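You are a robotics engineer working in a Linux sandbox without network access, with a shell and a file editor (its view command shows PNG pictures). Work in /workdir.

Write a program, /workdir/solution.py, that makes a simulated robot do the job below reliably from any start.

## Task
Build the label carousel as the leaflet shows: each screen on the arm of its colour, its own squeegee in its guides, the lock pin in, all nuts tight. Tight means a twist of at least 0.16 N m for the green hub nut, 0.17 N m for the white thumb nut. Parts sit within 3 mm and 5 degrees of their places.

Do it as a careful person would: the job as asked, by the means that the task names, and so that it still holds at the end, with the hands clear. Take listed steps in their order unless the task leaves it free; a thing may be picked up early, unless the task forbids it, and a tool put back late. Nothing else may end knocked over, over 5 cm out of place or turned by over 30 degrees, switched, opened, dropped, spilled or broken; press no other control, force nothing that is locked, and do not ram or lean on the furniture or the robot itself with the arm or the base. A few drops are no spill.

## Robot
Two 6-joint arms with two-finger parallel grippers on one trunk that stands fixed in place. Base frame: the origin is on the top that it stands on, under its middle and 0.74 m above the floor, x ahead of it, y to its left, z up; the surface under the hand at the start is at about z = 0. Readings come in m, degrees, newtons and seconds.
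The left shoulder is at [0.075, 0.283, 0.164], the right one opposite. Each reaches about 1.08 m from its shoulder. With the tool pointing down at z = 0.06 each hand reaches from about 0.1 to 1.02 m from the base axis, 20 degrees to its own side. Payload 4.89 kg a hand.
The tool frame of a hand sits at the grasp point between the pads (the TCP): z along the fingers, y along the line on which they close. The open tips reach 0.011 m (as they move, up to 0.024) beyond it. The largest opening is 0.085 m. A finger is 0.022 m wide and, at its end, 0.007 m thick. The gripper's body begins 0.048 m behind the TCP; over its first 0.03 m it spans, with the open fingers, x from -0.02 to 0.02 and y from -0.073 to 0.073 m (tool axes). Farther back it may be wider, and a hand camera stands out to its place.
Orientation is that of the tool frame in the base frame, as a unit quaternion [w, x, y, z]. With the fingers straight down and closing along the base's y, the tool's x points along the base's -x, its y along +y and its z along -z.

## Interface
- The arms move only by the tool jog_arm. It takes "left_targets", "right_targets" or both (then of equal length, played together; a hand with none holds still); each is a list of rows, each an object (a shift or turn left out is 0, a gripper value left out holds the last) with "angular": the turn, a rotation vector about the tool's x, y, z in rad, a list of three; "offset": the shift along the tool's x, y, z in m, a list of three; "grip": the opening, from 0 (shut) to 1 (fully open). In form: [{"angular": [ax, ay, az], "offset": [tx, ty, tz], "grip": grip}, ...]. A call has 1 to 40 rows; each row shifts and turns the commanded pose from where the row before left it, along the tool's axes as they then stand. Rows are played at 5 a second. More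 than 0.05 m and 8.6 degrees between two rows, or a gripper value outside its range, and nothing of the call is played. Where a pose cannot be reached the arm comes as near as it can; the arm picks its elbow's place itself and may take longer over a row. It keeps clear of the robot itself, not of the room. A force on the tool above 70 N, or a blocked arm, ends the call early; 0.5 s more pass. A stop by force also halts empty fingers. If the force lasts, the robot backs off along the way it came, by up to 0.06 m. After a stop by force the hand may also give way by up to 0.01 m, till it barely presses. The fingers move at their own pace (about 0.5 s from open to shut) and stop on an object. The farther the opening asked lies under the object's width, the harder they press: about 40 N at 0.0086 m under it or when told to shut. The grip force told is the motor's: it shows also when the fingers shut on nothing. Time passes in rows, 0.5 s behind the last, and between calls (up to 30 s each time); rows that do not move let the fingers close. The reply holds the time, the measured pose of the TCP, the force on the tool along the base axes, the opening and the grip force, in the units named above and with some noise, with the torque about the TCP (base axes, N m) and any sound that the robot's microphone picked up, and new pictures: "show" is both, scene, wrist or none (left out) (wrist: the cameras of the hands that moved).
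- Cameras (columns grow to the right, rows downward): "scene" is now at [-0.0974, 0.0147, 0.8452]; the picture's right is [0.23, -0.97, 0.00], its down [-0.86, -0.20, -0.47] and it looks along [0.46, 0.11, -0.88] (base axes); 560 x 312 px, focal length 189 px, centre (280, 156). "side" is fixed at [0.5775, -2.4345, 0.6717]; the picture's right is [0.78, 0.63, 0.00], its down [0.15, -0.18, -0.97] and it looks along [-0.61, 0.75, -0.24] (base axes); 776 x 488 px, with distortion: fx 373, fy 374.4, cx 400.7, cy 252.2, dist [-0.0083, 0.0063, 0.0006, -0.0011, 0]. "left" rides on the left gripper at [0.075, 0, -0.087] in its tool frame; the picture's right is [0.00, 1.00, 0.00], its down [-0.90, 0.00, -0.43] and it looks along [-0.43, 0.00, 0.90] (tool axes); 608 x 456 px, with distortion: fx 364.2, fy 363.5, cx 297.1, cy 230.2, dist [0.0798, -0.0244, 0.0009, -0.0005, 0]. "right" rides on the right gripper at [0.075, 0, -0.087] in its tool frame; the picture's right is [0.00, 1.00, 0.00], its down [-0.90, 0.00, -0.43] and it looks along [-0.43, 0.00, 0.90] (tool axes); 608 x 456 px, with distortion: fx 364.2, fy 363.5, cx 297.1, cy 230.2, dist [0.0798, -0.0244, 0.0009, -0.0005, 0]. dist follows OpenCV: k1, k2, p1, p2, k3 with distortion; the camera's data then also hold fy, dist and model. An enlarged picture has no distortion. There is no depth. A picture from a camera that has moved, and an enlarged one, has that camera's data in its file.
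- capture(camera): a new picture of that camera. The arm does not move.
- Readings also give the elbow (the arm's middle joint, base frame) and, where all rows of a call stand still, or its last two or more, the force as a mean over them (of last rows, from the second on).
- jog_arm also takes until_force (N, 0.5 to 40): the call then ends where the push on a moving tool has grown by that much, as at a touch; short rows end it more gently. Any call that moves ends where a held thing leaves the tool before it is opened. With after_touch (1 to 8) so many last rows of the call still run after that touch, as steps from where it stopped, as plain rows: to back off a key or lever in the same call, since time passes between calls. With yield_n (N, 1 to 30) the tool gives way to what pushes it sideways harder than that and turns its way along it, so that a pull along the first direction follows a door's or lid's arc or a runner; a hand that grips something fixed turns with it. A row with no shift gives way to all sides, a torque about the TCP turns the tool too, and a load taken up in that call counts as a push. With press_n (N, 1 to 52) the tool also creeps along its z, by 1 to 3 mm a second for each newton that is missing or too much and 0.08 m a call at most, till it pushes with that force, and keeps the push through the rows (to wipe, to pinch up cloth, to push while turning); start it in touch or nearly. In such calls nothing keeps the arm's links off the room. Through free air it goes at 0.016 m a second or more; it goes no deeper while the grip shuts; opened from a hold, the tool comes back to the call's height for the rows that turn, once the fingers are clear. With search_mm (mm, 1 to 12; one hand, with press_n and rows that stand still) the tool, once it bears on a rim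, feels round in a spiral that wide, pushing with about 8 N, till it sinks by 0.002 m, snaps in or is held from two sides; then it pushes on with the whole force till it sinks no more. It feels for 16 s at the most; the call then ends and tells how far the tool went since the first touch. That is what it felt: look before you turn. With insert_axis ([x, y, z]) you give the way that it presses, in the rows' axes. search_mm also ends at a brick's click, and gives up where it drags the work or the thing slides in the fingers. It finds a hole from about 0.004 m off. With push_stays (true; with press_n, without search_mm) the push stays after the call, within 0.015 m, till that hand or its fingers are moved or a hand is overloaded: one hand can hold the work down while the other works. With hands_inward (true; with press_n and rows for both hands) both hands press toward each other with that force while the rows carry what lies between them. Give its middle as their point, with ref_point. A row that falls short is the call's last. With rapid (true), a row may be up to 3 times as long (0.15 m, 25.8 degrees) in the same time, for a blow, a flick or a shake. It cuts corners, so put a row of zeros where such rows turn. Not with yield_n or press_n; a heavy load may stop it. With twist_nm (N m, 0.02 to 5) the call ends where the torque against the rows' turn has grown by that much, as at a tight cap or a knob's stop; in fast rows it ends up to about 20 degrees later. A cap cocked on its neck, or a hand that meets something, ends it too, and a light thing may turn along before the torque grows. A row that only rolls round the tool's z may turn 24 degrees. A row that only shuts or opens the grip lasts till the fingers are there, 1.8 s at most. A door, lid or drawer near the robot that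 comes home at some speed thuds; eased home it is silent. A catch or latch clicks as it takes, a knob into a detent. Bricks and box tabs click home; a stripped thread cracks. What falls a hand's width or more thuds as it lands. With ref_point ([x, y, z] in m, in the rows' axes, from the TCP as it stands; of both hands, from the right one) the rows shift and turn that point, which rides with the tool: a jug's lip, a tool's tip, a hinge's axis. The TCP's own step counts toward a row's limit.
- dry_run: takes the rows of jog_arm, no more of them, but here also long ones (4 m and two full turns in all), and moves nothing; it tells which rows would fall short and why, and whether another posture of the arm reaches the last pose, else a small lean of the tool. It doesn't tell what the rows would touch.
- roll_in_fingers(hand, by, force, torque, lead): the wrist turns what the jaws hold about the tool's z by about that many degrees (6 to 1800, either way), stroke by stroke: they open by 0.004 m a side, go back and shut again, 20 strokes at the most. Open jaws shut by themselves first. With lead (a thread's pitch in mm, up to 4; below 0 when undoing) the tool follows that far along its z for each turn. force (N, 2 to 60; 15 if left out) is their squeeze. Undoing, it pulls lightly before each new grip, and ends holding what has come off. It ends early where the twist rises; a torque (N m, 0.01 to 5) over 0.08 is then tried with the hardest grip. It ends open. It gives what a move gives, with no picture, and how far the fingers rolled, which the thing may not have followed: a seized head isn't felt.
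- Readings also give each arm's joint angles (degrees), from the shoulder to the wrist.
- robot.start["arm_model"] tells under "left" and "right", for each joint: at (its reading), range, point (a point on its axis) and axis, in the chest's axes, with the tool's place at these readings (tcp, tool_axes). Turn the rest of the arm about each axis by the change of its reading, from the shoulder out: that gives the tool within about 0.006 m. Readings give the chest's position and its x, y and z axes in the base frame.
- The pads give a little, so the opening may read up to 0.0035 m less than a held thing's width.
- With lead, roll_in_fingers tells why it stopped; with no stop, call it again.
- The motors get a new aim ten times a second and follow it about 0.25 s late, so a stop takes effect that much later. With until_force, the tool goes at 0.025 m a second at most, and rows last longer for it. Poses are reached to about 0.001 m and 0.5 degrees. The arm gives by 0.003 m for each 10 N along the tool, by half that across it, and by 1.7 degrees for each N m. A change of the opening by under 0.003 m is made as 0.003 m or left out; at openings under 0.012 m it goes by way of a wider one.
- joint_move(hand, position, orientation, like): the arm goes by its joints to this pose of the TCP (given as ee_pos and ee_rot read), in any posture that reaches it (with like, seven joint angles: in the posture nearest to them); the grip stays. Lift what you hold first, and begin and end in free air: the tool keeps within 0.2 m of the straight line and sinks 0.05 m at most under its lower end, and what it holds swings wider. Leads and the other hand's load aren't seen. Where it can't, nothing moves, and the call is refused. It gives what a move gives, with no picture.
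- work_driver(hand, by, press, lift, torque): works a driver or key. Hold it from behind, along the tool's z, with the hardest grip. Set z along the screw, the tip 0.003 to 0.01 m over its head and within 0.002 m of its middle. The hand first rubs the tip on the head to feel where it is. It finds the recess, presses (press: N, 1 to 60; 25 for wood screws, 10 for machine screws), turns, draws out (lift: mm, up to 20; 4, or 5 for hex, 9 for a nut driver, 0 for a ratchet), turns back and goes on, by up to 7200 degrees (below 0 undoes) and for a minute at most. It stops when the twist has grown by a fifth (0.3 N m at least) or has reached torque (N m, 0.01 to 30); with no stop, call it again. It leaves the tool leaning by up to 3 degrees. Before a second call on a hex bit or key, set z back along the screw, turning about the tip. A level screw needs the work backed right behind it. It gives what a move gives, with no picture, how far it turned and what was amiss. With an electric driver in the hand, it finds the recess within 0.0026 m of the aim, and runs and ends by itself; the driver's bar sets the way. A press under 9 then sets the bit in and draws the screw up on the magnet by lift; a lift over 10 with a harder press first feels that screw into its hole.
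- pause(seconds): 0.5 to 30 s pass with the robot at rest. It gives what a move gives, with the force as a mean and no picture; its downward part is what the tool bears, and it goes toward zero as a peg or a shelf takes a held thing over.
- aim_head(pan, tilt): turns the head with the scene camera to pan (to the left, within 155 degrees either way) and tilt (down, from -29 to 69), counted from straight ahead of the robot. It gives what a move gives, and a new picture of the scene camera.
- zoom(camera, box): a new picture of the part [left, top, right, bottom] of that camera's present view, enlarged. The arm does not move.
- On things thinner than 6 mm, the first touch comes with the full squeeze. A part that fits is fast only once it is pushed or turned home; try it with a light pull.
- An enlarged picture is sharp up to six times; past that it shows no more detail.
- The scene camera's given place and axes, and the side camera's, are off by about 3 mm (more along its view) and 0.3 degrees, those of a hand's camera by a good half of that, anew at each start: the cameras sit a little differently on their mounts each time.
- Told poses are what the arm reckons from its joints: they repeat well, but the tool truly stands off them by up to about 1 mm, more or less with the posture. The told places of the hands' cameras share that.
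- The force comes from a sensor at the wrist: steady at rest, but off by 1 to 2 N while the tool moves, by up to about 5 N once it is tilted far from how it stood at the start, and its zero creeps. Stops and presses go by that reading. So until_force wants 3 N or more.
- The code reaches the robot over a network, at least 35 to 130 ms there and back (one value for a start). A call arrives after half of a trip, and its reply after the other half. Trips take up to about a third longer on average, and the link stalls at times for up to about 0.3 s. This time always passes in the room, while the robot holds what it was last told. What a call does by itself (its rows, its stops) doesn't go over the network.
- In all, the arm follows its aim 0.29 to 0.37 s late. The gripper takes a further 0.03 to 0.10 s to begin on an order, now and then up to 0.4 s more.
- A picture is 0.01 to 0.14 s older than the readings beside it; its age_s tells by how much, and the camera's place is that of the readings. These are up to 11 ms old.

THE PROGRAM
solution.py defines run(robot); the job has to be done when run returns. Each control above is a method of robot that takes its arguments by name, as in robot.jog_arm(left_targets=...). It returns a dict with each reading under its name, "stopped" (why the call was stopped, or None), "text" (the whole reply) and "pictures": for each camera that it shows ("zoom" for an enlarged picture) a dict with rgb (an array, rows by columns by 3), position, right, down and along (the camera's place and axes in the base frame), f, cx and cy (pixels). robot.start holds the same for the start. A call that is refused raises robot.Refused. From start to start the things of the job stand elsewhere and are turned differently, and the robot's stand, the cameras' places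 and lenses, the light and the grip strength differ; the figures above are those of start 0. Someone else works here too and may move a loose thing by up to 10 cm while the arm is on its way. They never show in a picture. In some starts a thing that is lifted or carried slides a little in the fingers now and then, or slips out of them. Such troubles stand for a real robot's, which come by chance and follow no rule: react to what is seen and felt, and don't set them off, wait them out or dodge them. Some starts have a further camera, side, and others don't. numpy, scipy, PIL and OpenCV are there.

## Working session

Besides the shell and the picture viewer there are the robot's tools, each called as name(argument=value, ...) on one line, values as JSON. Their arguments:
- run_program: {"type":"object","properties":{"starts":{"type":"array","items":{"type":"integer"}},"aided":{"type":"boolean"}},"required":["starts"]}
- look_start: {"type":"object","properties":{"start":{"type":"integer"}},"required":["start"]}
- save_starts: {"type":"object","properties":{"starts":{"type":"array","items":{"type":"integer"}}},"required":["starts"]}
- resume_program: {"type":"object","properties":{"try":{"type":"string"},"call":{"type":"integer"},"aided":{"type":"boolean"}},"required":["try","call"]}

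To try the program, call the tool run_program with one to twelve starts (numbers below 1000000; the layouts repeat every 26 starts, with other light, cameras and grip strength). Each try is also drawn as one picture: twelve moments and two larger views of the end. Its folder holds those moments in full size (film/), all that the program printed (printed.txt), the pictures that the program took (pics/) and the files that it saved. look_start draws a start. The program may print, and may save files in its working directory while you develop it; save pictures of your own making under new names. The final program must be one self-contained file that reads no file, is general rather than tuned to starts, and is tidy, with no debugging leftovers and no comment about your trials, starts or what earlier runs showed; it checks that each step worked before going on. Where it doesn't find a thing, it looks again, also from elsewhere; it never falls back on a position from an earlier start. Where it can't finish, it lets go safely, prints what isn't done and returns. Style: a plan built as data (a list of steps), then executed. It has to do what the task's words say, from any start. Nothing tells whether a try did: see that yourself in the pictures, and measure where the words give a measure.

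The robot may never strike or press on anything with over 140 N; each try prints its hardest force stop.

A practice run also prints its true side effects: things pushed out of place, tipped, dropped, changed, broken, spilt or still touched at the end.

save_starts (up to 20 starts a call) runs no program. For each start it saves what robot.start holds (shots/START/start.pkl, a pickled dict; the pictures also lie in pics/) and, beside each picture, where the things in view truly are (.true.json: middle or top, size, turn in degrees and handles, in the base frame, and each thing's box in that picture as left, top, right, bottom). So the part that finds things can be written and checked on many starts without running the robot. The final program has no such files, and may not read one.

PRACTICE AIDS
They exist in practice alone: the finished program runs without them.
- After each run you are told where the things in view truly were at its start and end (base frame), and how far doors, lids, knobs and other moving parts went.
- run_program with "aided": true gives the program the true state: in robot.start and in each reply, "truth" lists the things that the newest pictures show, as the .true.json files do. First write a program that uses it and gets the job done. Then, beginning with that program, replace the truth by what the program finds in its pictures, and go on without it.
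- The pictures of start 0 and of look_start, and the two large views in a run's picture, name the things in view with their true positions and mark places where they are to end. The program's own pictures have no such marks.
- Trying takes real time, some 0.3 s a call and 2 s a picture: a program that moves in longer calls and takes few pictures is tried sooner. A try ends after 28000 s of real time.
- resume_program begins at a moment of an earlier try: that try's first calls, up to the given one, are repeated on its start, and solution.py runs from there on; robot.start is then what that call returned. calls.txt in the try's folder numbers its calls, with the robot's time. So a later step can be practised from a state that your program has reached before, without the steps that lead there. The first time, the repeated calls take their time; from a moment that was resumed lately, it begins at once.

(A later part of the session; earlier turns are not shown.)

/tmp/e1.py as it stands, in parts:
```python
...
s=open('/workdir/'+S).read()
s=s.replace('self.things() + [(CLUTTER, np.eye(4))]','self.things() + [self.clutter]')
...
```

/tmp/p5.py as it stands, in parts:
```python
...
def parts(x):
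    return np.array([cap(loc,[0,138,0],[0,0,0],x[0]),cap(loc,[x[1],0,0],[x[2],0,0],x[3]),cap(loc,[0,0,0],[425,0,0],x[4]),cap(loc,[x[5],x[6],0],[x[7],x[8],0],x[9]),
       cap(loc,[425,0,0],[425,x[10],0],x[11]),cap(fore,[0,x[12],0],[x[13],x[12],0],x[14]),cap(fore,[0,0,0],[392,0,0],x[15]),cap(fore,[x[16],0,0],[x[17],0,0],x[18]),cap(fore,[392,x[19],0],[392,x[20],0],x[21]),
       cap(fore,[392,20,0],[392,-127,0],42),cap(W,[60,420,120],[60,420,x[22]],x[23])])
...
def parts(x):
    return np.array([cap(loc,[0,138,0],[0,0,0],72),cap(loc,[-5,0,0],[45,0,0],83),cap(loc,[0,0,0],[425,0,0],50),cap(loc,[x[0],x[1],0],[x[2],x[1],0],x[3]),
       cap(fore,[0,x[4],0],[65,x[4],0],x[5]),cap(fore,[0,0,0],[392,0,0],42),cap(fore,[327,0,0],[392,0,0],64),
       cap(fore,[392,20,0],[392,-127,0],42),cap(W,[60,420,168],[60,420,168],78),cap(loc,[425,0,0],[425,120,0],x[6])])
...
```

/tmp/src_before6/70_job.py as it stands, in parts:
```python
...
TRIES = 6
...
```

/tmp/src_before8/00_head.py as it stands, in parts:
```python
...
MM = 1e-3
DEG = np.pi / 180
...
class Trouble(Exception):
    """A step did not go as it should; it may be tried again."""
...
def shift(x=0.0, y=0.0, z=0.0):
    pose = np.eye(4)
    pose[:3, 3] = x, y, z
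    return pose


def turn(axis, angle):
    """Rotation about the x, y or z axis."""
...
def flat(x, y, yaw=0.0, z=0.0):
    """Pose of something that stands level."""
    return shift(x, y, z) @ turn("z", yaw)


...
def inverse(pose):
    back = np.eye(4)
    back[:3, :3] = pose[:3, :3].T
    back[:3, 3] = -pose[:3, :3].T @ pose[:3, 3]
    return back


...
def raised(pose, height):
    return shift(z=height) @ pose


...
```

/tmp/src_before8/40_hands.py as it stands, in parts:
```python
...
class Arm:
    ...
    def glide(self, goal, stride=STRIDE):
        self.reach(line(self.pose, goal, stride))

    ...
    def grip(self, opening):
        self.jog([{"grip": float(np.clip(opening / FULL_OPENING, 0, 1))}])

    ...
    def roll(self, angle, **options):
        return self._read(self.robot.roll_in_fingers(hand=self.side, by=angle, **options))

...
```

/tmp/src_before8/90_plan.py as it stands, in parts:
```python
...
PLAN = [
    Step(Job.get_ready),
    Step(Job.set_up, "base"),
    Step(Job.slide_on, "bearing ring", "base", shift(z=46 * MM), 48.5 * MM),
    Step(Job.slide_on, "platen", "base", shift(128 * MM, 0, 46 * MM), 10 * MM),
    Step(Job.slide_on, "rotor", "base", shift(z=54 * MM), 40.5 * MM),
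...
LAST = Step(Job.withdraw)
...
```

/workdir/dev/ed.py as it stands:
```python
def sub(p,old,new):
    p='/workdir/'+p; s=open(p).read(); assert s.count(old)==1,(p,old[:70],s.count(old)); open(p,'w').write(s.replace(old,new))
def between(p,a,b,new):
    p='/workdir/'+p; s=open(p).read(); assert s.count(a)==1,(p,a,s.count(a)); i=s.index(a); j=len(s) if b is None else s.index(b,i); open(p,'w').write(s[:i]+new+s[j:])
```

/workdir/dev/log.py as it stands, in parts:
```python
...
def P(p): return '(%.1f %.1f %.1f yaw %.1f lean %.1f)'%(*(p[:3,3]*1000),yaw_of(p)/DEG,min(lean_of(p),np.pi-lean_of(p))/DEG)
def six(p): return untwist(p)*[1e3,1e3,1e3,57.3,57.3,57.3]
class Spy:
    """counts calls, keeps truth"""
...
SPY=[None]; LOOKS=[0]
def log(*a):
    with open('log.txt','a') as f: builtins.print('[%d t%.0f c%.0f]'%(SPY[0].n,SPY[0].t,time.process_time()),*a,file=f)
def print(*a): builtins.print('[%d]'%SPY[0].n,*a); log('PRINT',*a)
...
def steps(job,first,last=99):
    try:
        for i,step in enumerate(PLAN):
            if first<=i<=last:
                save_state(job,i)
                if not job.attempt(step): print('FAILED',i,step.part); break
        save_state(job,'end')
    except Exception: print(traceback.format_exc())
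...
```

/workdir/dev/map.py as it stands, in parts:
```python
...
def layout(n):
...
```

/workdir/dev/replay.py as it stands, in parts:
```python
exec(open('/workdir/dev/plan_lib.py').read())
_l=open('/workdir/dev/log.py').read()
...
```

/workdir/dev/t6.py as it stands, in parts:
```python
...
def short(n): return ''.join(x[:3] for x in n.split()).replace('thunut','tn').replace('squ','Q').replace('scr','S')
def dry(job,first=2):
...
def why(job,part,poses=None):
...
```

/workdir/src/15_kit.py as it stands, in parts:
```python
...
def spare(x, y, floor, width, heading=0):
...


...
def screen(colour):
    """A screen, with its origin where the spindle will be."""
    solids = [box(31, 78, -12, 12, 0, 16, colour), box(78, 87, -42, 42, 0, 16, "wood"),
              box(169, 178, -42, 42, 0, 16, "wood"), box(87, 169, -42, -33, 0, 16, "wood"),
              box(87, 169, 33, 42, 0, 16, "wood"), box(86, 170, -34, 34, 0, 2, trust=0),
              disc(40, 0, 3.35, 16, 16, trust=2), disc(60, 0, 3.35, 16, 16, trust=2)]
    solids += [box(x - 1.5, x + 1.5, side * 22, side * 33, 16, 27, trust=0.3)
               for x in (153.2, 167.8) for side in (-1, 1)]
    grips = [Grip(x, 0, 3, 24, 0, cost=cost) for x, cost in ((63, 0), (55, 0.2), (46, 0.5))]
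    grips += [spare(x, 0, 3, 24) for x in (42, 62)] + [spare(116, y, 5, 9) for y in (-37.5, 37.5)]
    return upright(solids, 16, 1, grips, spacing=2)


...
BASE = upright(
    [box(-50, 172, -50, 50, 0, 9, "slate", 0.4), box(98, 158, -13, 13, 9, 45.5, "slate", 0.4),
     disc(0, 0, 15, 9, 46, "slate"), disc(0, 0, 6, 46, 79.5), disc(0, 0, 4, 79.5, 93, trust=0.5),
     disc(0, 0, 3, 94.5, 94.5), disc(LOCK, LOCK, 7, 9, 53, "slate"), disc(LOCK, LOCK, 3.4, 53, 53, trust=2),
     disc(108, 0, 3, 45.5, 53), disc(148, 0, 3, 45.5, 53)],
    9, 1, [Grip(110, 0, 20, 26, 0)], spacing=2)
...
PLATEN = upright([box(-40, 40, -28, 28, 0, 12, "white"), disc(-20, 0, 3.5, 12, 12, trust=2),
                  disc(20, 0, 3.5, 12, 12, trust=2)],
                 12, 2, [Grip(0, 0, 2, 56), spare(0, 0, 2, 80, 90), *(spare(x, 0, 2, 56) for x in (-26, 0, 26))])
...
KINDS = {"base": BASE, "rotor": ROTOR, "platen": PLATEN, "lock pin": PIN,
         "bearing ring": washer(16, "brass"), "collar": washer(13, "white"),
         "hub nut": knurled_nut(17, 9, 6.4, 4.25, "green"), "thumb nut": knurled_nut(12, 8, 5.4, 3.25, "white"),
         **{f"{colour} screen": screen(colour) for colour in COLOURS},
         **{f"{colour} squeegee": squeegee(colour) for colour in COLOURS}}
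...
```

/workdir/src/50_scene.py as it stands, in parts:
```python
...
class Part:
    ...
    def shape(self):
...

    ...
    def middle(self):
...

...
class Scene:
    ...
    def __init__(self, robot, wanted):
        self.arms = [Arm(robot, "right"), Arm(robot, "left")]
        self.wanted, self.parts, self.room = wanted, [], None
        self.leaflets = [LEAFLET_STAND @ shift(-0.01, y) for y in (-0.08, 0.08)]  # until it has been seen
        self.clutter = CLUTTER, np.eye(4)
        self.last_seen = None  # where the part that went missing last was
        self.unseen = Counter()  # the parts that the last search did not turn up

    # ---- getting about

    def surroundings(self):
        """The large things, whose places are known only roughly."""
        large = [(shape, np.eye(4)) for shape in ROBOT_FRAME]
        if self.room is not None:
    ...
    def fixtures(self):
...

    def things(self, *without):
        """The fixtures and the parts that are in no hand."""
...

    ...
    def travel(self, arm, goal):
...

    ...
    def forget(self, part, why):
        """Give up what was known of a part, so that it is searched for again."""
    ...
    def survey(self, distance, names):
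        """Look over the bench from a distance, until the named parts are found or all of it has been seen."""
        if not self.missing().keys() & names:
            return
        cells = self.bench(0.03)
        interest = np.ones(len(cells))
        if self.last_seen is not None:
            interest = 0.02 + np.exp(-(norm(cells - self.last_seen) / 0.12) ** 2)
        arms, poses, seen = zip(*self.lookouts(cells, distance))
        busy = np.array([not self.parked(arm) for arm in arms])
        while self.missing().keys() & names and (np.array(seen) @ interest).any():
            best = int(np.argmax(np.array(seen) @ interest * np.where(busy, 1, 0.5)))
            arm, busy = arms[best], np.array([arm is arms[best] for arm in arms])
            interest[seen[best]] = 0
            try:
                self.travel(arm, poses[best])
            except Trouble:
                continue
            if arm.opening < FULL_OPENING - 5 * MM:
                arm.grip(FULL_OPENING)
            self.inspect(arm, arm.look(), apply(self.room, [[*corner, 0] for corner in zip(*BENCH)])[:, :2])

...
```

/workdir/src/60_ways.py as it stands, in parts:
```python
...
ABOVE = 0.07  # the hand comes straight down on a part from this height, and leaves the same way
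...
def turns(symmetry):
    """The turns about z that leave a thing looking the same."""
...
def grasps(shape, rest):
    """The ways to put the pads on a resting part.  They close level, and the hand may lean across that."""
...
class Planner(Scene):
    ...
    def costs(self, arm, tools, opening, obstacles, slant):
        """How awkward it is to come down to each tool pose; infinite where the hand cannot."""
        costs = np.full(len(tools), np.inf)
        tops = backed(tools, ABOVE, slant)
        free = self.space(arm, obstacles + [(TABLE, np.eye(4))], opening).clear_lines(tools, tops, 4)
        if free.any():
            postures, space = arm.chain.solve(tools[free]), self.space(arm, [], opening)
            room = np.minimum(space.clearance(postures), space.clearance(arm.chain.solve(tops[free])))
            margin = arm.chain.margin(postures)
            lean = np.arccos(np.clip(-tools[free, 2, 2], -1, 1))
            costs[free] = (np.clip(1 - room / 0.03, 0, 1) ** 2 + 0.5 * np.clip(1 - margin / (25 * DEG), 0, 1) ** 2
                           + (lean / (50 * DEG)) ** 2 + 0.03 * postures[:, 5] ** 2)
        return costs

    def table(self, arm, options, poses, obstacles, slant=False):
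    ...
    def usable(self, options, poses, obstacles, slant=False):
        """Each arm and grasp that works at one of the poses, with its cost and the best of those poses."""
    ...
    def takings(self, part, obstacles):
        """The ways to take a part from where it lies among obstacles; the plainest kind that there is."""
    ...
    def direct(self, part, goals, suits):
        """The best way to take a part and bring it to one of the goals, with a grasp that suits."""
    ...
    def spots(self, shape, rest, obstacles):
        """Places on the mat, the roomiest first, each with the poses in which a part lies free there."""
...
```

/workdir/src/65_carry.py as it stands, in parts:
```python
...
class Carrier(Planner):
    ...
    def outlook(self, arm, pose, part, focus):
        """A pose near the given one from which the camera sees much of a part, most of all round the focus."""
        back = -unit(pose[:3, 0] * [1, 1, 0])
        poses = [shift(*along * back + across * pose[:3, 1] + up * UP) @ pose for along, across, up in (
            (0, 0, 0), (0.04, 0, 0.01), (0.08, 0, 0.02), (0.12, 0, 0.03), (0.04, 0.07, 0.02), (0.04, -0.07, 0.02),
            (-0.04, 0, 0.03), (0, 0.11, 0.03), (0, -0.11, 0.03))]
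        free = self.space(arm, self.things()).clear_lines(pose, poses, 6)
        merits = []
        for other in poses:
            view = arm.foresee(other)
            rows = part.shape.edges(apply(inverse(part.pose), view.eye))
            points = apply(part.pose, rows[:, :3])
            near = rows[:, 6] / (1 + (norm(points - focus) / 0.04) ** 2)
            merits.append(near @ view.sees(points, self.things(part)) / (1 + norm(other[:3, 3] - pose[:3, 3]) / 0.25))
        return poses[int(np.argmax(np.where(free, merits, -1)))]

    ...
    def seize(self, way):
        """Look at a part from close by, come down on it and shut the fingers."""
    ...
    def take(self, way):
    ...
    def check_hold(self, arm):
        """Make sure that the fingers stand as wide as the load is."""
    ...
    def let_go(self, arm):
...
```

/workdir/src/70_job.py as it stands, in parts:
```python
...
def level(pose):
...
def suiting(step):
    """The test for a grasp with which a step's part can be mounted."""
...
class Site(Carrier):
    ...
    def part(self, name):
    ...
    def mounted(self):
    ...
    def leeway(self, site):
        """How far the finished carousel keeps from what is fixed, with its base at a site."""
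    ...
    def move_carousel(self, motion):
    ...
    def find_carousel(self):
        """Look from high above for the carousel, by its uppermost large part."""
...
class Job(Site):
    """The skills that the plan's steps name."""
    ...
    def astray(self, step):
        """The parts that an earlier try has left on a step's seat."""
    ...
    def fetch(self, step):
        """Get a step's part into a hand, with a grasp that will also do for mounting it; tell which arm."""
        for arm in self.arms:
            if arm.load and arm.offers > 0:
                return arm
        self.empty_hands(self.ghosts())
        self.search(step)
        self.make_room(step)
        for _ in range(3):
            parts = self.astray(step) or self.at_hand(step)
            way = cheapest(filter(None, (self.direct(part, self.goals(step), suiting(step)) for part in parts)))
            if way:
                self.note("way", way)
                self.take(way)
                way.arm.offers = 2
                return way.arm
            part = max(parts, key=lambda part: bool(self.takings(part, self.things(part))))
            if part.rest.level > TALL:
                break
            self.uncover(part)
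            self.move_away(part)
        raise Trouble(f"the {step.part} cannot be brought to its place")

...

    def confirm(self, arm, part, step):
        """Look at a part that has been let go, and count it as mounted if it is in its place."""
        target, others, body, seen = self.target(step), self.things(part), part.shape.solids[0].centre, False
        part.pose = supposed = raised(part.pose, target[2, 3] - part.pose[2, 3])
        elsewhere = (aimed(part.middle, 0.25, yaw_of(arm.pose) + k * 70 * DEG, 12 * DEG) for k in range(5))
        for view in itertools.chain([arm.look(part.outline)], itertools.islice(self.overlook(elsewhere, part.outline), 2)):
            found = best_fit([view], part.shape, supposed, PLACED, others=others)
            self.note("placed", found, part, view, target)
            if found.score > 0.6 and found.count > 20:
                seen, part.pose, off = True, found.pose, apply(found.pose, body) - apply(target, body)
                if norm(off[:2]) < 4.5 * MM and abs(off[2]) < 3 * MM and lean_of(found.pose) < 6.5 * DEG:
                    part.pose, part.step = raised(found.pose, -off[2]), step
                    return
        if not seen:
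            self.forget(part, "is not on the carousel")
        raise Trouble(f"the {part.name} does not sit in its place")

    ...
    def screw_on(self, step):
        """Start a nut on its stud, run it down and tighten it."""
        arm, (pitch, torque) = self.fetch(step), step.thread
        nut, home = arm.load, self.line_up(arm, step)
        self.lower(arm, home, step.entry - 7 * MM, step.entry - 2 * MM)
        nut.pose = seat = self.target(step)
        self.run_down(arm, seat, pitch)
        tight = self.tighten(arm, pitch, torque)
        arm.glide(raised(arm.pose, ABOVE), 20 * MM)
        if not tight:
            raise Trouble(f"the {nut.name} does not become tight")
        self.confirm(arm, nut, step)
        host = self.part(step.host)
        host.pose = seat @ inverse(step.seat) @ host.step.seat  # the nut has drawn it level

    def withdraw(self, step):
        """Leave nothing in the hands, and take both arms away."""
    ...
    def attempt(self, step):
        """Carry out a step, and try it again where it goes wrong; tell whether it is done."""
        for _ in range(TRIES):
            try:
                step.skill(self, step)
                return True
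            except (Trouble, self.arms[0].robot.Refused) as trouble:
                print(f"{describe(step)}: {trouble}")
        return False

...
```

```bash
cd /workdir; cat dev/map.py | head -40; cat > /tmp/a.py <<'E'
exec(open('/workdir/dev/t6.py').read().split("if __name__=='__main__':\n  for")[0])
job=layout(22); print(dry(job))
job2=layout(22); p=job2.part('red screen'); job.parts.append(p); print(P(p.pose)); why(job,p)
print(len(job.takings(p,job.things(p))),len(job2.takings(p,job2.things(p))))
E
python /tmp/a.py; python dev/map.py 22 13 6 >/dev/null; ls -t /tmp/*.png | head -2
```

```text
exec(open('/workdir/dev/replay.py').read())
def layout(n):
    job=Job(Fake(n),PLAN); load_state(job,'/workdir/dev/states/%d.pkl'%n); job.part('base').step=PLAN[1]; return job
COL=dict(white=(255,255,255),metal=(170,170,170),slate=(110,100,100),black=(20,20,20),yellow=(0,220,240),red=(30,30,220),blue=(220,100,30),green=(40,190,40),orange=(0,120,255),wood=(120,180,215),brass=(30,170,200),dark=(0,0,0))
def draw(job,S=0.62,ghosts=True):
    im=np.full((int(850*S),int(900*S),3),(70,85,70),np.uint8); o=job.room[:2,3]
    def px(p): return np.c_[(o[1]+0.65-p[:,1])*1e3*S,(o[0]+0.28-p[:,0])*1e3*S].astype(np.int32)
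    def put(shape,pose,default,fill=True):
        for s in shape.solids:
            if s.half[2]==0 and not s.colour: continue
            p=np.vstack([rim(s,s.centre[2]+k*s.half[2],0.003)[0] for k in (-1,1)]); h=cv2.convexHull(px(apply(pose,p)))
            cv2.fillConvexPoly(im,h,COL.get(s.colour,default)) if fill else cv2.polylines(im,[h],True,default,1)
    for sh,po in job.surroundings(): put(sh,po,(150,110,150),False)
    for sh,po in job.fixtures(): put(sh,po,(150,110,150))
    for p in job.parts: put(p.shape,p.pose,(140,140,140))
    if ghosts:
        for sh,po in job.ghosts():
            if sh.radius>0.06: put(Shape(sh.solids[:2]),po,(255,200,120),False)
    return im
if __name__=='__main__':
    ims=[]
    for n in map(int,sys.argv[1:]): im=draw(layout(n)); cv2.putText(im,str(n),(8,28),0,0.9,(255,255,255),2); ims.append(im)
    while len(ims)%3: ims.append(ims[0]*0)
    cv2.imwrite('/tmp/m.png',np.vstack([np.hstack(ims[i:i+3]) for i in range(0,len(ims),3)]))
['h0.52 l41', '<locpin l2.6>', 'locpin:r1.8', 'FAIL red screen: red screen cannot be reached']
(186.1 362.3 -0.1 yaw 66.5 lean 0.1)
   right {'noIK/noIK': 34, 'range/noIK': 3, 'range/range': 32, 'ROBO-55/noIK': 1, 'ROBO-18/ROBO-14': 1, 'ROBO-35/ROBO-34': 1, 'ROBO-3+ROBO-49/range': 1, 'ROBO-8+ROBO-50/range': 1, 'ROBO-15+yelS-6/ROBO-2': 1, 'ROBO-5+ROBO-33/ROBO-28': 2, 'ROBO-18+ROBO-7/ROBO-15': 1, 'ROBO-8+ROBO-44/ROBO-44': 1, 'ROBO-19+ROBO-6/ROBO-15': 1, 'ROBO-21+ROBO-12/ROBO-15': 1, 'ROBO-16+ROBO-11/ROBO-15': 1, 'ROBO-17+ROBO-11/ROBO-15': 1, 'ROBO-16+ROBO-13/ROBO-15': 1, 'ROBO-16+pla-2+yelS-8/ROBO-2': 1, 'ROBO-10+ROBO-23/ROBO-8+ROBO-8': 1, 'ROBO-9+ROBO-30/ROBO-3+ROBO-26': 1, 'ROBO-21+ROBO-9+yelS-2/ROBO-15': 1, 'ROBO-13+ROBO-20/ROBO-11+ROBO-5': 1, 'ROBO-16+ROBO-16/ROBO-13+ROBO-2': 1, 'ROBO-12+ROBO-28/ROBO-7+ROBO-23':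 1}
   left {'noIK/noIK': 6, 'range/range': 64, 'range/arms-89': 2, 'range/arms-70': 1, 'range/arms-73': 2, 'range/arms-55': 1, 'range/arms-76': 1, 'range/arms-60': 1, 'range/arms-66': 1, 'range/arms-32': 1, 'range/arms-27': 2, 'range/arms-72': 2, 'range/arms-44': 1, 'arms-84/arms-51': 1, 'arms-56/arms-31': 1, 'arms-64/arms-37': 1, 'arms-73/arms-43': 1, 'arms-91/arms-54': 1, 'arms-59/arms-36': 1, 'arms-71/arms-41': 1, 'WALL-109/WALL-109': 1, 'range/ROBO-15+yelS-7': 1, 'range/ROBO-90+arms-89': 1, 'arms-17/yelS-7+arms-3': 1}
0 0
/tmp/m.png
/tmp/a.png
```

View /tmp/m.png

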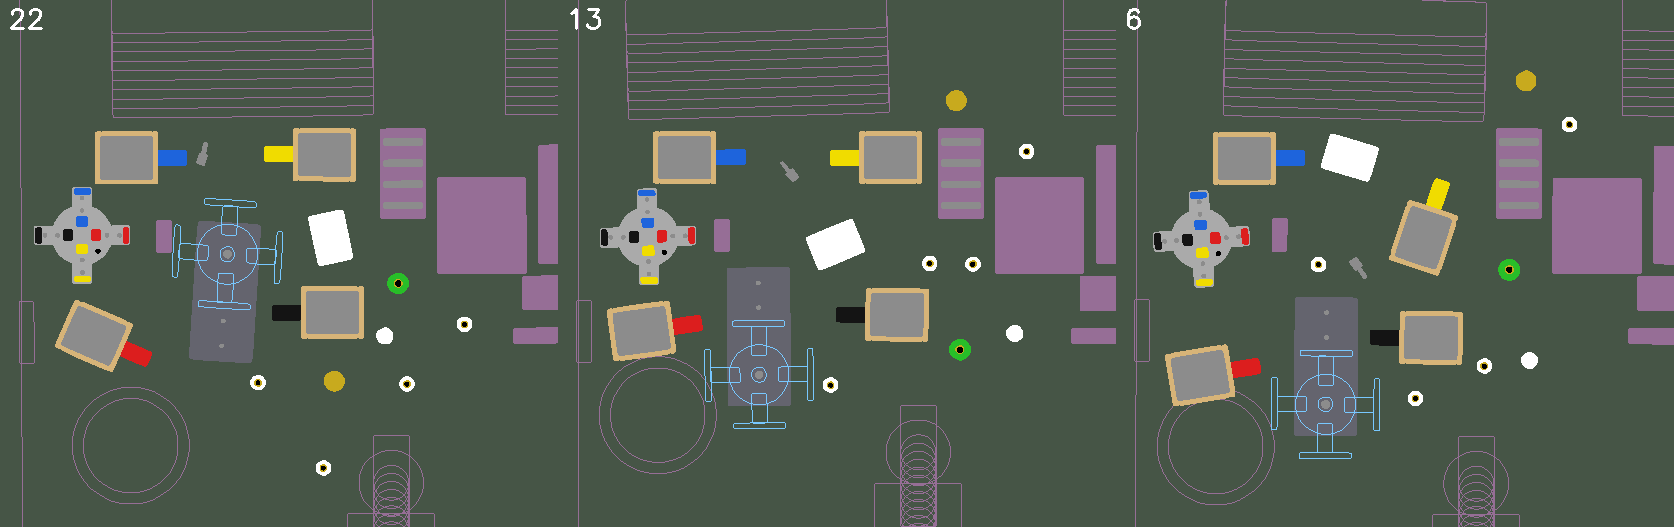

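```bash
cd /workdir; cat > /tmp/e.py <<'E'
exec(open('/workdir/dev/ed.py').read())
sub('src/15_kit.py','''    grips += [spare(x, 0, 3, 24) for x in (42, 62)] + [spare(116, y, 5, 9) for y in (-37.5, 37.5)]
''','''    grips += [spare(x, 0, 3, 24) for x in (42, 62)] + [spare(116, y, 5, 9) for y in (-37.5, 37.5)]
    grips += [spare(x, y, 5, 9, 90) for x, y in ((82.5, -28), (82.5, 28), (173.5, 0))]
''')
E
python /tmp/e.py; cat > /tmp/a.py <<'E'
exec(open('/workdir/dev/t6.py').read().split("if __name__=='__main__':\n  for")[0])
job=layout(22); p=job.part('red screen')
g=list(grasps(p.shape,p.rest)); print(len(g),Counter((round(x.tool[0,3]*100),x.width) for x in g if x.width<0.01))
for c,a,g,_ in sorted(job.takings(p,job.things(p)),key=lambda e:e[0])[:8]: print('%.2f'%c,a.side,P(g.tool),g.slant)
for n in (13,6):
  job=layout(n); job.first_site=level(job.part('base').pose); middle=shift(*BASE.shape.middle); print(P(job.first_site))
  distance,angle=0.043,25
  S=[(b,sh,sw,job.first_site@middle@turn('z',b)@shift(sh*distance)@turn('z',sw*angle*DEG-b)@inverse(middle)) for b in np.arange(16)*np.pi/8 for sh in (0.6,1) for sw in np.linspace(-1,1,7)]
  S=sorted(S,key=lambda s:-job.leeway(s[3]))[:12]
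  for b,sh,sw,site in S:
    built=job.fixtures()+[(BASE.shape,site)]; bad=[]
    for step in job.plan:
        kind,seat=KINDS[step.part],site@step.seat
        ways=job.usable(list(filter(suiting(step),grasps(kind.shape,kind.rests[0]))),[raised(seat,step.short)@s for s in turns(kind.symmetry)],built)
        c=min((w[0] for w in ways),default=np.inf)
        if c>1.2: bad.append('%s%.1f'%(short(step.part),c))
        built.append((kind.shape,seat))
    print('%4.0f %.1f %3.0f lee %.0f'%(b/DEG,sh,sw*angle,job.leeway(site)*1e3),P(site),bad)
E
python /tmp/a.py
```

```text
116 Counter({(12, 0.009000000000000001): 16, (17, 0.009000000000000001): 14, (11, 0.009000000000000001): 12, (10, 0.009000000000000001): 4})
2.34 left (173.5 -6.2 31.5 yaw 90.0 lean 30.0) False
2.46 left (173.5 -6.2 31.5 yaw -90.0 lean 30.0) False
(125.2 256.6 -0.1 yaw 0.6 lean 0.0)
 315 1.0 -17 lee 7 (158.3 244.0 -0.1 yaw -16.1 lean 0.0) ['redQ1.5', 'bluQinf']
 270 1.0 -25 lee -0 (131.1 239.4 -0.1 yaw -24.4 lean 0.0) ['redQ1.2', 'bluQinf']
 292 1.0 -17 lee -3 (144.5 234.6 -0.1 yaw -16.1 lean 0.0) ['redQ1.4', 'bluQinf']
   0 1.0  -8 lee -7 (168.8 265.9 -0.1 yaw -7.7 lean 0.0) ['redQ2.1', 'bluQ2.0']
 315 0.6 -17 lee -7 (146.1 256.1 -0.1 yaw -16.1 lean 0.0) ['redQ1.5', 'bluQinf']
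 337 1.0  -8 lee -8 (165.7 249.4 -0.1 yaw -7.7 lean 0.0) ['redQ1.7', 'bluQ1.5']
 337 1.0 -17 lee -9 (167.5 258.1 -0.1 yaw -16.1 lean 0.0) ['redQ1.5', 'bluQinf']
 292 1.0 -25 lee -10 (147.6 242.9 -0.1 yaw -24.4 lean 0.0) ['redQ1.2', 'bluQinf']
 337 0.6 -17 lee -12 (151.6 264.5 -0.1 yaw -16.1 lean 0.0) ['redQ1.5', 'bluQinf']
 247 1.0 -25 lee -13 (114.7 242.5 -0.1 yaw -24.4 lean 0.0) ['redQ1.3', 'bluQinf']
  22 1.0  -8 lee -14 (165.3 282.3 -0.1 yaw -7.7 lean 0.0) ['redQinf', 'bluQinf']
 247 0.6 -25 lee -14 (121.1 258.5 -0.1 yaw -24.4 lean 0.0) ['tninf', 'redQ1.5', 'bluQinf']
(127.8 243.0 -0.1 yaw -0.6 lean 0.0)
 315 1.0 -17 lee 16 (160.7 229.8 -0.1 yaw -17.2 lean 0.0) ['redQ1.3', 'bluQinf']
 270 1.0 -25 lee 8 (133.4 225.7 -0.1 yaw -25.6 lean 0.0) ['bluQinf']
 292 1.0 -17 lee 6 (146.6 220.6 -0.1 yaw -17.2 lean 0.0) ['redQ1.2', 'bluQ1.8']
 315 0.6 -17 lee 1 (148.6 242.0 -0.1 yaw -17.2 lean 0.0) ['redQ1.4', 'bluQinf']
   0 1.0  -8 lee 0 (171.6 251.4 -0.1 yaw -8.9 lean 0.0) ['redQ1.6', 'bluQ1.6']
 337 1.0 -17 lee -0 (170.1 243.6 -0.1 yaw -17.2 lean 0.0) ['bluQinf']
 337 1.0  -8 lee -0 (168.1 235.0 -0.1 yaw -8.9 lean 0.0) ['redQ1.5']
 337 0.6 -17 lee -1 (154.3 250.4 -0.1 yaw -17.2 lean 0.0) ['redQ1.5', 'bluQinf']
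 247 1.0 -25 lee -2 (117.0 229.1 -0.1 yaw -25.6 lean 0.0) ['redQ1.2', 'bluQinf']
 292 1.0 -25 lee -2 (149.9 228.8 -0.1 yaw -25.6 lean 0.0) ['bluQinf']
  22 1.0  -8 lee -5 (168.4 267.9 -0.1 yaw -8.9 lean 0.0) ['redQ2.0', 'bluQinf']
 292 0.6 -17 lee -5 (140.2 236.5 -0.1 yaw -17.2 lean 0.0) ['redQ1.4', 'bluQinf']
```

```bash
cd /workdir; cat > /tmp/e.py <<'E'
exec(open('/workdir/dev/ed.py').read())
sub('src/50_scene.py','''        self.unseen = Counter()  # the parts that the last search did not turn up
''','''        self.unseen = Counter()  # the parts that the last search did not turn up
        self.failures, self.random = 0, np.random.default_rng(0)

    def whims(self, count):
        """Random costs that grow as tries at a step keep failing, so that other ways get their turn."""
        return self.random.random(count) * 0.3 * np.clip(self.failures - 1, 0, 4)
''')
sub('src/50_scene.py','''            best = int(np.argmax(np.array(seen) @ interest * np.where(busy, 1, 0.5)))''',
'''            best = int(np.argmax(np.array(seen) @ interest / (2 - busy + self.whims(len(seen)))))''')
sub('src/60_ways.py','''                           + (lean / (50 * DEG)) ** 2 + 0.03 * postures[:, 5] ** 2)
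        return costs
''','''                           + (lean / (50 * DEG)) ** 2 + 0.03 * postures[:, 5] ** 2)
        return costs + self.whims(len(costs))
''')
sub('src/65_carry.py','''np.where(free, merits, -1)))]''','''np.where(free, merits / (1 + self.whims(len(poses))), -1)))]''')
sub('src/70_job.py','''        for _ in range(TRIES):
            try:''','''        for self.failures in range(TRIES):
            try:''')
sub('src/70_job.py','''                self.take(way)
                way.arm.offers = 2''','''                if step.thread and self.astray(step):
                    self.unscrew(way, step.thread[0])
                else:
                    self.take(way)
                way.arm.offers = 2''')
sub('src/70_job.py','''    def confirm(self''','''    def unscrew(self, way, pitch):
        """Take a nut off its stud again."""
        self.seize(way)
        arm, width = way.arm, way.grasp.width
        for _ in range(3):
            arm.roll(-1800, lead=-pitch / MM, torque=0.5)
            if arm.opening < width + 2 * MM:  # the fingers stay shut on what has come off
                arm.grip(width - 10 * MM)
                arm.glide(raised(arm.pose, ABOVE), 15 * MM)
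                return self.check_hold(arm)
        self.let_go(arm)
        raise Trouble(f"the {way.part.name} does not come off its stud")

    def confirm(self''')
sub('src/70_job.py','''        if not tight:
            raise Trouble(f"the {nut.name} does not become tight")
        self.confirm(arm, nut, step)
''','''        self.confirm(arm, nut, step)
        if not tight:
            nut.step = None
            raise Trouble(f"the {nut.name} does not become tight")
''')
E
python /tmp/e.py
cat > dev/x.py <<'E'
def try_find(job):
    keep=[(p,p.pose) for p in job.mounted()]; b=job.part('base'); before=b.pose
    job.move_carousel(shift(0.05,-0.04)); job.find_carousel(); log('FIND error',six(inverse(before)@b.pose))
    for p,q in keep: p.pose=q
def run(robot):
    q=round(robot.start['left_joint angles'][0])
    robot=SPY[0]=Spy(robot)
    job=Job(robot,PLAN); steps(job,0); log('END')
    try:
        if len(job.mounted())==19:
            if q in (-3,-8): try_find(job)
            if q==-23:
                for k in (7,13):
                    p=next(p for p in job.parts if p.step is PLAN[k]); p.step=None; log('REDO',k); print('redo',k,job.attempt(PLAN[k]))
            if q==-6:
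                p=next(p for p in job.parts if p.step is PLAN[17]); p.step=None; log('DROP')
                poses=next(job.spots(PLATEN.shape,PLATEN.rests[0],job.things()))
                goals=[flat(*poses[0][:2,3],a,0.02)@turn('y',0.45) for a in np.arange(12)*np.pi/6]
                w=job.direct(p,goals,usual_grasp); job.take(w); job.travel(w.arm,w.goal@inverse(w.arm.load_pose)); job.let_go(w.arm)
                try: job.forget(p,'dropped')
                except Trouble: pass
                print('redo',job.attempt(PLAN[17]))
    except Exception: print(traceback.format_exc())
    job.attempt(LAST); log('END2')
E
python dev/build.py log.py x.py; python dev/lint.py | head -20; timeout 500 dev/all6.sh 22 3 11 17 6 13
```

```text
2173 lines
undefined set()
unknown attrs {('self', 'name')}
unused {'run', 'ndimage', '_'}
long [(973, 122), (1921, 123)]
3 h0.52 l31 <locpin r1.6> locpin:l1.8 <tn r0.0> side17 23s
6 <locpin r1.6> <blaS r0.4> DRAGr[ 30. -30. -15.] h1.71 l12 locpin:r1.8 <redS r2.5 side25> <tn r0.0> redQ:r1.6 bluQ:r1.8 44s
11 h0.52 l42 <locpin l1.7> locpin:r1.9 <redS l2.5> <blaS r1.2> <tn r0.2> 27s
13 <blaS r0.5> <tn r0.1> DRAGr[ 57. -57.  30.] h0.52 l10 locpin:r1.6 side4 47s
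17 h1.09 l24 <pla r2.8 side5> <locpin l3.7> locpin:r1.8 <redS l1.6 side15> blaS:r2.0 yelQ:l1.6 20s
22 h0.52 l41 <locpin l2.6> locpin:r1.8 <redS l2.8> <blaS l1.8/> <tn r0.5> 27s
```

run_program(starts=[39,32,74,115,55,43])

```text
start 39: the program ran to its end; ended at 4596 s after 2933 calls; force stops 0; side effects: none; picture: runs/024_start39/film.png
truly, at the start (base frame, m): carousel base middle [0.186, 0.257, 0.047], turned 90.0 degrees; white platen middle [0.335, 0.133, 0.006], turned 23.0 degrees; brass bearing ring middle [0.566, -0.061, 0.004], turned 169.0 degrees; four-armed rotor middle [0.348, 0.436, 0.017], turned -89.0 degrees; yellow screen middle [0.475, 0.067, 0.014], turned 0.0 degrees; small yellow squeegee middle [0.467, -0.069, 0.033], turned -90.0 degrees; red screen middle [0.198, 0.423, 0.014], turned -172.0 degrees; small red squeegee middle [0.399, -0.069, 0.033], turned -90.0 degrees; blue screen middle [0.475, 0.353, 0.014], turned 180.0 degrees; small blue squeegee middle [0.501, -0.069, 0.033], turned -90.0 degrees; black screen middle [0.221, 0.058, 0.014], turned 0.0 degrees; small black squeegee middle [0.433, -0.069, 0.033], turned -90.0 degrees; orange lock pin middle [0.454, 0.209, 0.007], turned 132.0 degrees; white thumb nut middle [0.304, -0.019, 0.008], turned -119.0 degrees; white thumb nut middle [0.484, -0.175, 0.008], turned 12.0 degrees; carousel leaflet middle [0.64, 0.259, 0.133], turned -88.0 degrees
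truly, at the end (base frame, m): carousel base middle [0.219, 0.175, 0.047], turned 82.0 degrees; white platen middle [0.286, 0.165, 0.052], turned -98.0 degrees; brass bearing ring middle [0.16, 0.184, 0.05], turned -149.0 degrees; four-armed rotor middle [0.159, 0.184, 0.071], turned 81.0 degrees; yellow screen middle [0.475, 0.067, 0.014], turned 0.0 degrees; small yellow squeegee middle [0.467, -0.069, 0.033], turned -90.0 degrees; red screen middle [0.198, 0.423, 0.014], turned -172.0 degrees; small red squeegee middle [0.399, -0.069, 0.033], turned -90.0 degrees; blue screen middle [0.475, 0.353, 0.014], turned 180.0 degrees; small blue squeegee middle [0.501, -0.069, 0.033], turned -90.0 degrees; small black squeegee middle [0.433, -0.069, 0.033], turned -90.0 degrees; orange lock pin middle [0.454, 0.209, 0.007], turned 132.0 degrees; white thumb nut middle [0.304, -0.019, 0.008], turned -119.0 degrees; white thumb nut middle [0.484, -0.175, 0.008], turned 12.0 degrees; exposure box leaflet middle [0.642, -0.45, 0.133], turned -90.0 degrees; exposure box middle [0.4, -0.45, 0.038], turned -90.0 degrees
truly, parts that move: light switch rocker turns from -7 (shut) to 7 (open) degrees: 7 at the start, 7 to 7 on the way, 7 at the end
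[136] set up base: the base is not where it was
[176] set up base: the base is not where it was
[196] set up base: the base is not where it was
[216] set up base: the base is not where it was
[237] set up base: the base is not where it was
[315] slide on collar (rotor): the collar is not where it was
[480] slide on collar (rotor): the collar cannot be reached
[685] slide on collar (rotor): the collar is not where it was
[867] slide on collar (rotor): the collar is not where it was
[1048] slide on collar (rotor): the collar is not where it was
[1313] slide on collar (rotor): the collar is not where it was
[1470] slide on collar (rotor): the collar is not where it was
[1755] slide on collar (rotor): the collar is not where it was
[2023] slide on collar (rotor): the collar is not where it was
[2329] slide on collar (rotor): the collar is not where it was
[2581] slide on collar (rotor): the collar is not where it was
[2931] slide on collar (rotor): the collar cannot be reached
[2931] FAILED 5 collar

start 32: the program ran to its end; ended at 1593 s after 809 calls; force stops 0; side effects: none; picture: runs/024_start32/film.png
truly, at the start (base frame, m): carousel base middle [0.19, 0.243, 0.047], turned 90.0 degrees; white platen middle [0.526, 0.204, 0.006], turned 163.0 degrees; brass bearing ring middle [0.651, -0.08, 0.004], turned -142.0 degrees; four-armed rotor middle [0.395, 0.443, 0.017], turned -86.0 degrees; yellow screen middle [0.419, 0.078, 0.014], turned -108.0 degrees; small yellow squeegee middle [0.517, -0.069, 0.033], turned -90.0 degrees; red screen middle [0.179, 0.422, 0.014], turned -171.0 degrees; small red squeegee middle [0.449, -0.069, 0.033], turned -90.0 degrees; blue screen middle [0.525, 0.353, 0.014], turned 180.0 degrees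; small blue squeegee middle [0.551, -0.069, 0.033], turned -90.0 degrees; black screen middle [0.236, 0.097, 0.014], turned -1.0 degrees; small black squeegee middle [0.483, -0.069, 0.033], turned -90.0 degrees; green hub nut middle [0.345, -0.053, 0.008], turned 170.0 degrees; white thumb nut middle [0.581, -0.15, 0.008], turned -118.0 degrees; exposure box leaflet middle [0.692, -0.45, 0.133], turned -90.0 degrees; carousel leaflet middle [0.684, 0.194, 0.133], turned -91.0 degrees
truly, at the end (base frame, m): carousel base middle [0.214, 0.211, 0.047], turned 75.0 degrees; white platen middle [0.279, 0.194, 0.052], turned 75.0 degrees; four-armed rotor middle [0.155, 0.228, 0.071], turned 75.0 degrees; yellow screen middle [0.256, 0.203, 0.076], turned 77.0 degrees; small yellow squeegee middle [0.311, 0.19, 0.091], turned -103.0 degrees; red screen middle [0.183, 0.328, 0.076], turned 164.0 degrees; small red squeegee middle [0.198, 0.381, 0.091], turned -15.0 degrees; blue screen middle [0.054, 0.253, 0.076], turned -104.0 degrees; small blue squeegee middle [0.0, 0.266, 0.091], turned -103.0 degrees; black screen middle [0.128, 0.127, 0.076], turned -15.0 degrees; small black squeegee middle [0.114, 0.073, 0.091], turned -15.0 degrees; orange lock pin middle [0.186, 0.245, 0.061], turned 28.0 degrees; green hub nut middle [0.155, 0.228, 0.09], turned -157.0 degrees; white thumb nut middle [0.14, 0.17, 0.085], turned -53.0 degrees; white thumb nut middle [0.097, 0.243, 0.085], turned -69.0 degrees; white thumb nut middle [0.17, 0.286, 0.085], turned -38.0 degrees
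truly, parts that move: light switch rocker turns from -7 (shut) to 7 (open) degrees: 7 at the start, 7 to 7 on the way, 7 at the end
[426] slide on blue screen (rotor): the right arm did not get where it was sent (stopped in row 5 (right hand): the held thing left the tool; the commanded pose is now the measured one)
[426] slide on blue screen (rotor): the blue screen is not in the fingers

start 74: the program ran to its end; ended at 1608 s after 766 calls; force stops 0; side effects: none; picture: runs/024_start74/film.png
truly, at the start (base frame, m): carousel base middle [0.308, 0.267, 0.047], turned -94.0 degrees; white platen middle [0.395, 0.097, 0.006], turned 102.0 degrees; brass bearing ring middle [0.164, 0.091, 0.004], turned 168.0 degrees; four-armed rotor middle [0.4, 0.498, 0.017], turned -90.0 degrees; white collar middle [0.237, 0.009, 0.004], turned 80.0 degrees; yellow screen middle [0.53, 0.13, 0.014], turned -1.0 degrees; small yellow squeegee middle [0.517, -0.019, 0.033], turned -90.0 degrees; red screen middle [0.229, 0.458, 0.014], turned 156.0 degrees; small red squeegee middle [0.449, -0.019, 0.033], turned -90.0 degrees; blue screen middle [0.525, 0.403, 0.014], turned 180.0 degrees; small blue squeegee middle [0.551, -0.019, 0.033], turned -90.0 degrees; black screen middle [0.275, 0.117, 0.014], turned 0.0 degrees; small black squeegee middle [0.483, -0.019, 0.033], turned -90.0 degrees; orange lock pin middle [0.531, 0.301, 0.007], turned 76.0 degrees; green hub nut middle [0.322, -0.012, 0.008], turned -99.0 degrees; white thumb nut middle [0.024, 0.109, 0.008], turned 105.0 degrees
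truly, at the end (base frame, m): carousel base middle [0.308, 0.266, 0.047], turned -94.0 degrees; white platen middle [0.241, 0.27, 0.052], turned 86.0 degrees; four-armed rotor middle [0.369, 0.262, 0.071], turned -93.0 degrees; yellow screen middle [0.265, 0.27, 0.076], turned -95.0 degrees; small yellow squeegee middle [0.21, 0.275, 0.091], turned -95.0 degrees; red screen middle [0.361, 0.158, 0.076], turned -5.0 degrees; small red squeegee middle [0.356, 0.103, 0.091], turned -5.0 degrees; blue screen middle [0.473, 0.258, 0.076], turned 88.0 degrees; small blue squeegee middle [0.529, 0.256, 0.091], turned -92.0 degrees; black screen middle [0.377, 0.366, 0.076], turned 175.0 degrees; small black squeegee middle [0.382, 0.422, 0.091], turned -5.0 degrees; orange lock pin middle [0.342, 0.238, 0.061], turned -115.0 degrees; green hub nut middle [0.369, 0.262, 0.09], turned -84.0 degrees; white thumb nut middle [0.372, 0.322, 0.085], turned 105.0 degrees; white thumb nut middle [0.366, 0.202, 0.085], turned 158.0 degrees; white thumb nut middle [0.309, 0.265, 0.085], turned -71.0 degrees

start 115: the program ran to its end; ended at 1656 s after 752 calls; force stops 0; side effects: none; picture: runs/024_start115/film.png
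truly, at the start (base frame, m): carousel base middle [0.313, 0.364, 0.047], turned -91.0 degrees; white platen middle [0.378, 0.219, 0.006], turned 168.0 degrees; brass bearing ring middle [0.353, 0.076, 0.004], turned -152.0 degrees; four-armed rotor middle [0.356, 0.597, 0.017], turned -91.0 degrees; white collar middle [0.53, 0.008, 0.004], turned -92.0 degrees; yellow screen middle [0.515, 0.231, 0.014], turned -4.0 degrees; small yellow squeegee middle [0.517, 0.081, 0.033], turned -90.0 degrees; red screen middle [0.173, 0.57, 0.014], turned 55.0 degrees; small red squeegee middle [0.449, 0.081, 0.033], turned -90.0 degrees; blue screen middle [0.531, 0.476, 0.014], turned 176.0 degrees; small blue squeegee middle [0.551, 0.081, 0.033], turned -90.0 degrees; black screen middle [0.275, 0.217, 0.014], turned 0.0 degrees; small black squeegee middle [0.483, 0.081, 0.033], turned -90.0 degrees; orange lock pin middle [0.517, 0.351, 0.007], turned -43.0 degrees; green hub nut middle [0.269, 0.049, 0.008], turned 144.0 degrees; white thumb nut middle [0.598, 0.035, 0.008], turned 159.0 degrees
truly, at the end (base frame, m): carousel base middle [0.313, 0.363, 0.047], turned -92.0 degrees; white platen middle [0.246, 0.366, 0.052], turned -92.0 degrees; four-armed rotor middle [0.374, 0.362, 0.071], turned -92.0 degrees; yellow screen middle [0.27, 0.365, 0.076], turned -92.0 degrees; small yellow squeegee middle [0.214, 0.365, 0.091], turned 88.0 degrees; red screen middle [0.369, 0.258, 0.076], turned -3.0 degrees; small red squeegee middle [0.366, 0.203, 0.091], turned -3.0 degrees; blue screen middle [0.478, 0.356, 0.076], turned 86.0 degrees; small blue squeegee middle [0.534, 0.351, 0.091], turned -94.0 degrees; black screen middle [0.378, 0.466, 0.076], turned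 178.0 degrees; small black squeegee middle [0.38, 0.522, 0.091], turned -2.0 degrees; orange lock pin middle [0.348, 0.337, 0.061], turned -98.0 degrees; green hub nut middle [0.374, 0.362, 0.09], turned -152.0 degrees; exposure box leaflet middle [0.692, -0.3, 0.133], turned -90.0 degrees

start 55: the program ran to its end; ended at 1708 s after 739 calls; force stops 0; side effects: none; picture: runs/024_start55/film.png
truly, at the start (base frame, m): carousel base middle [0.339, 0.26, 0.047], turned -90.0 degrees; white platen middle [0.393, 0.096, 0.006], turned 113.0 degrees; brass bearing ring middle [0.236, -0.06, 0.004], turned 156.0 degrees; four-armed rotor middle [0.4, 0.498, 0.017], turned -90.0 degrees; white collar middle [0.665, -0.004, 0.004], turned -48.0 degrees; yellow screen middle [0.503, 0.112, 0.014], turned 1.0 degrees; small yellow squeegee middle [0.517, -0.019, 0.033], turned -90.0 degrees; red screen middle [0.219, 0.414, 0.014], turned -84.0 degrees; small red squeegee middle [0.449, -0.019, 0.033], turned -90.0 degrees; blue screen middle [0.525, 0.403, 0.014], turned 180.0 degrees; small blue squeegee middle [0.551, -0.019, 0.033], turned -90.0 degrees; black screen middle [0.275, 0.117, 0.014], turned 0.0 degrees; small black squeegee middle [0.483, -0.019, 0.033], turned -90.0 degrees; green hub nut middle [0.349, -0.037, 0.008], turned -154.0 degrees; white thumb nut middle [0.13, 0.16, 0.008], turned -5.0 degrees; white thumb nut middle [0.147, 0.073, 0.008], turned 117.0 degrees
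truly, at the end (base frame, m): carousel base middle [0.339, 0.259, 0.047], turned -91.0 degrees; white platen middle [0.272, 0.259, 0.052], turned 90.0 degrees; four-armed rotor middle [0.4, 0.259, 0.071], turned -91.0 degrees; white collar middle [0.4, 0.259, 0.078], turned -93.0 degrees; yellow screen middle [0.296, 0.262, 0.076], turned -93.0 degrees; small yellow squeegee middle [0.241, 0.266, 0.091], turned -93.0 degrees; red screen middle [0.399, 0.154, 0.076], turned -1.0 degrees; small red squeegee middle [0.399, 0.099, 0.091], turned -1.0 degrees; blue screen middle [0.504, 0.257, 0.076], turned 88.0 degrees; small blue squeegee middle [0.56, 0.256, 0.091], turned -92.0 degrees; black screen middle [0.4, 0.363, 0.076], turned 180.0 degrees; small black squeegee middle [0.4, 0.419, 0.091], turned 0.0 degrees; green hub nut middle [0.4, 0.259, 0.09], turned -120.0 degrees; white thumb nut middle [0.34, 0.259, 0.085], turned -132.0 degrees; white thumb nut middle [0.399, 0.199, 0.085], turned -7.0 degrees; exposure box leaflet middle [0.692, -0.4, 0.133], turned -90.0 degrees
[187] lock lock pin (rotor): the lock pin cannot be reached

start 43: the program did not end by itself; ended at 13352 s after 10463 calls; force stops 0; side effects: ca nut0 is still touched; picture: runs/024_start43/film.png
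truly, at the start (base frame, m): carousel base middle [0.289, 0.41, 0.047], turned -90.0 degrees; white platen middle [0.095, 0.302, 0.006], turned -63.0 degrees; brass bearing ring middle [0.08, 0.191, 0.004], turned -101.0 degrees; four-armed rotor middle [0.346, 0.64, 0.017], turned -87.0 degrees; white collar middle [0.531, 0.061, 0.004], turned -38.0 degrees; yellow screen middle [0.48, 0.308, 0.014], turned -2.0 degrees; small yellow squeegee middle [0.467, 0.131, 0.033], turned -90.0 degrees; red screen middle [0.083, 0.582, 0.014], turned -48.0 degrees; small red squeegee middle [0.399, 0.131, 0.033], turned -90.0 degrees; blue screen middle [0.478, 0.484, 0.014], turned -180.0 degrees; small blue squeegee middle [0.501, 0.131, 0.033], turned -90.0 degrees; black screen middle [0.235, 0.249, 0.014], turned 11.0 degrees; small black squeegee middle [0.433, 0.131, 0.033], turned -90.0 degrees; orange lock pin middle [0.401, 0.52, 0.007], turned 71.0 degrees; green hub nut middle [0.201, 0.011, 0.008], turned -56.0 degrees; white thumb nut middle [0.334, 0.129, 0.008], turned 101.0 degrees
truly, at the end (base frame, m): carousel base middle [0.289, 0.41, 0.047], turned -90.0 degrees; white platen middle [0.222, 0.41, 0.052], turned -91.0 degrees; four-armed rotor middle [0.35, 0.409, 0.071], turned -90.0 degrees; white collar middle [0.35, 0.409, 0.078], turned 21.0 degrees; yellow screen middle [0.246, 0.41, 0.075], turned -91.0 degrees; small yellow squeegee middle [0.467, 0.131, 0.033], turned -90.0 degrees; red screen middle [0.35, 0.304, 0.074], turned -1.0 degrees; small red squeegee middle [0.399, 0.131, 0.033], turned -90.0 degrees; blue screen middle [0.455, 0.408, 0.074], turned 88.0 degrees; small blue squeegee middle [0.501, 0.131, 0.033], turned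 -90.0 degrees; black screen middle [0.349, 0.514, 0.074], turned -178.0 degrees; small black squeegee middle [0.433, 0.131, 0.033], turned -90.0 degrees; orange lock pin middle [0.324, 0.384, 0.061], turned -106.0 degrees; green hub nut middle [0.35, 0.41, 0.09], turned 40.0 degrees; white thumb nut middle [0.29, 0.409, 0.091], turned 96.0 degrees; white thumb nut middle [0.143, 0.115, 0.008], turned 51.0 degrees
```

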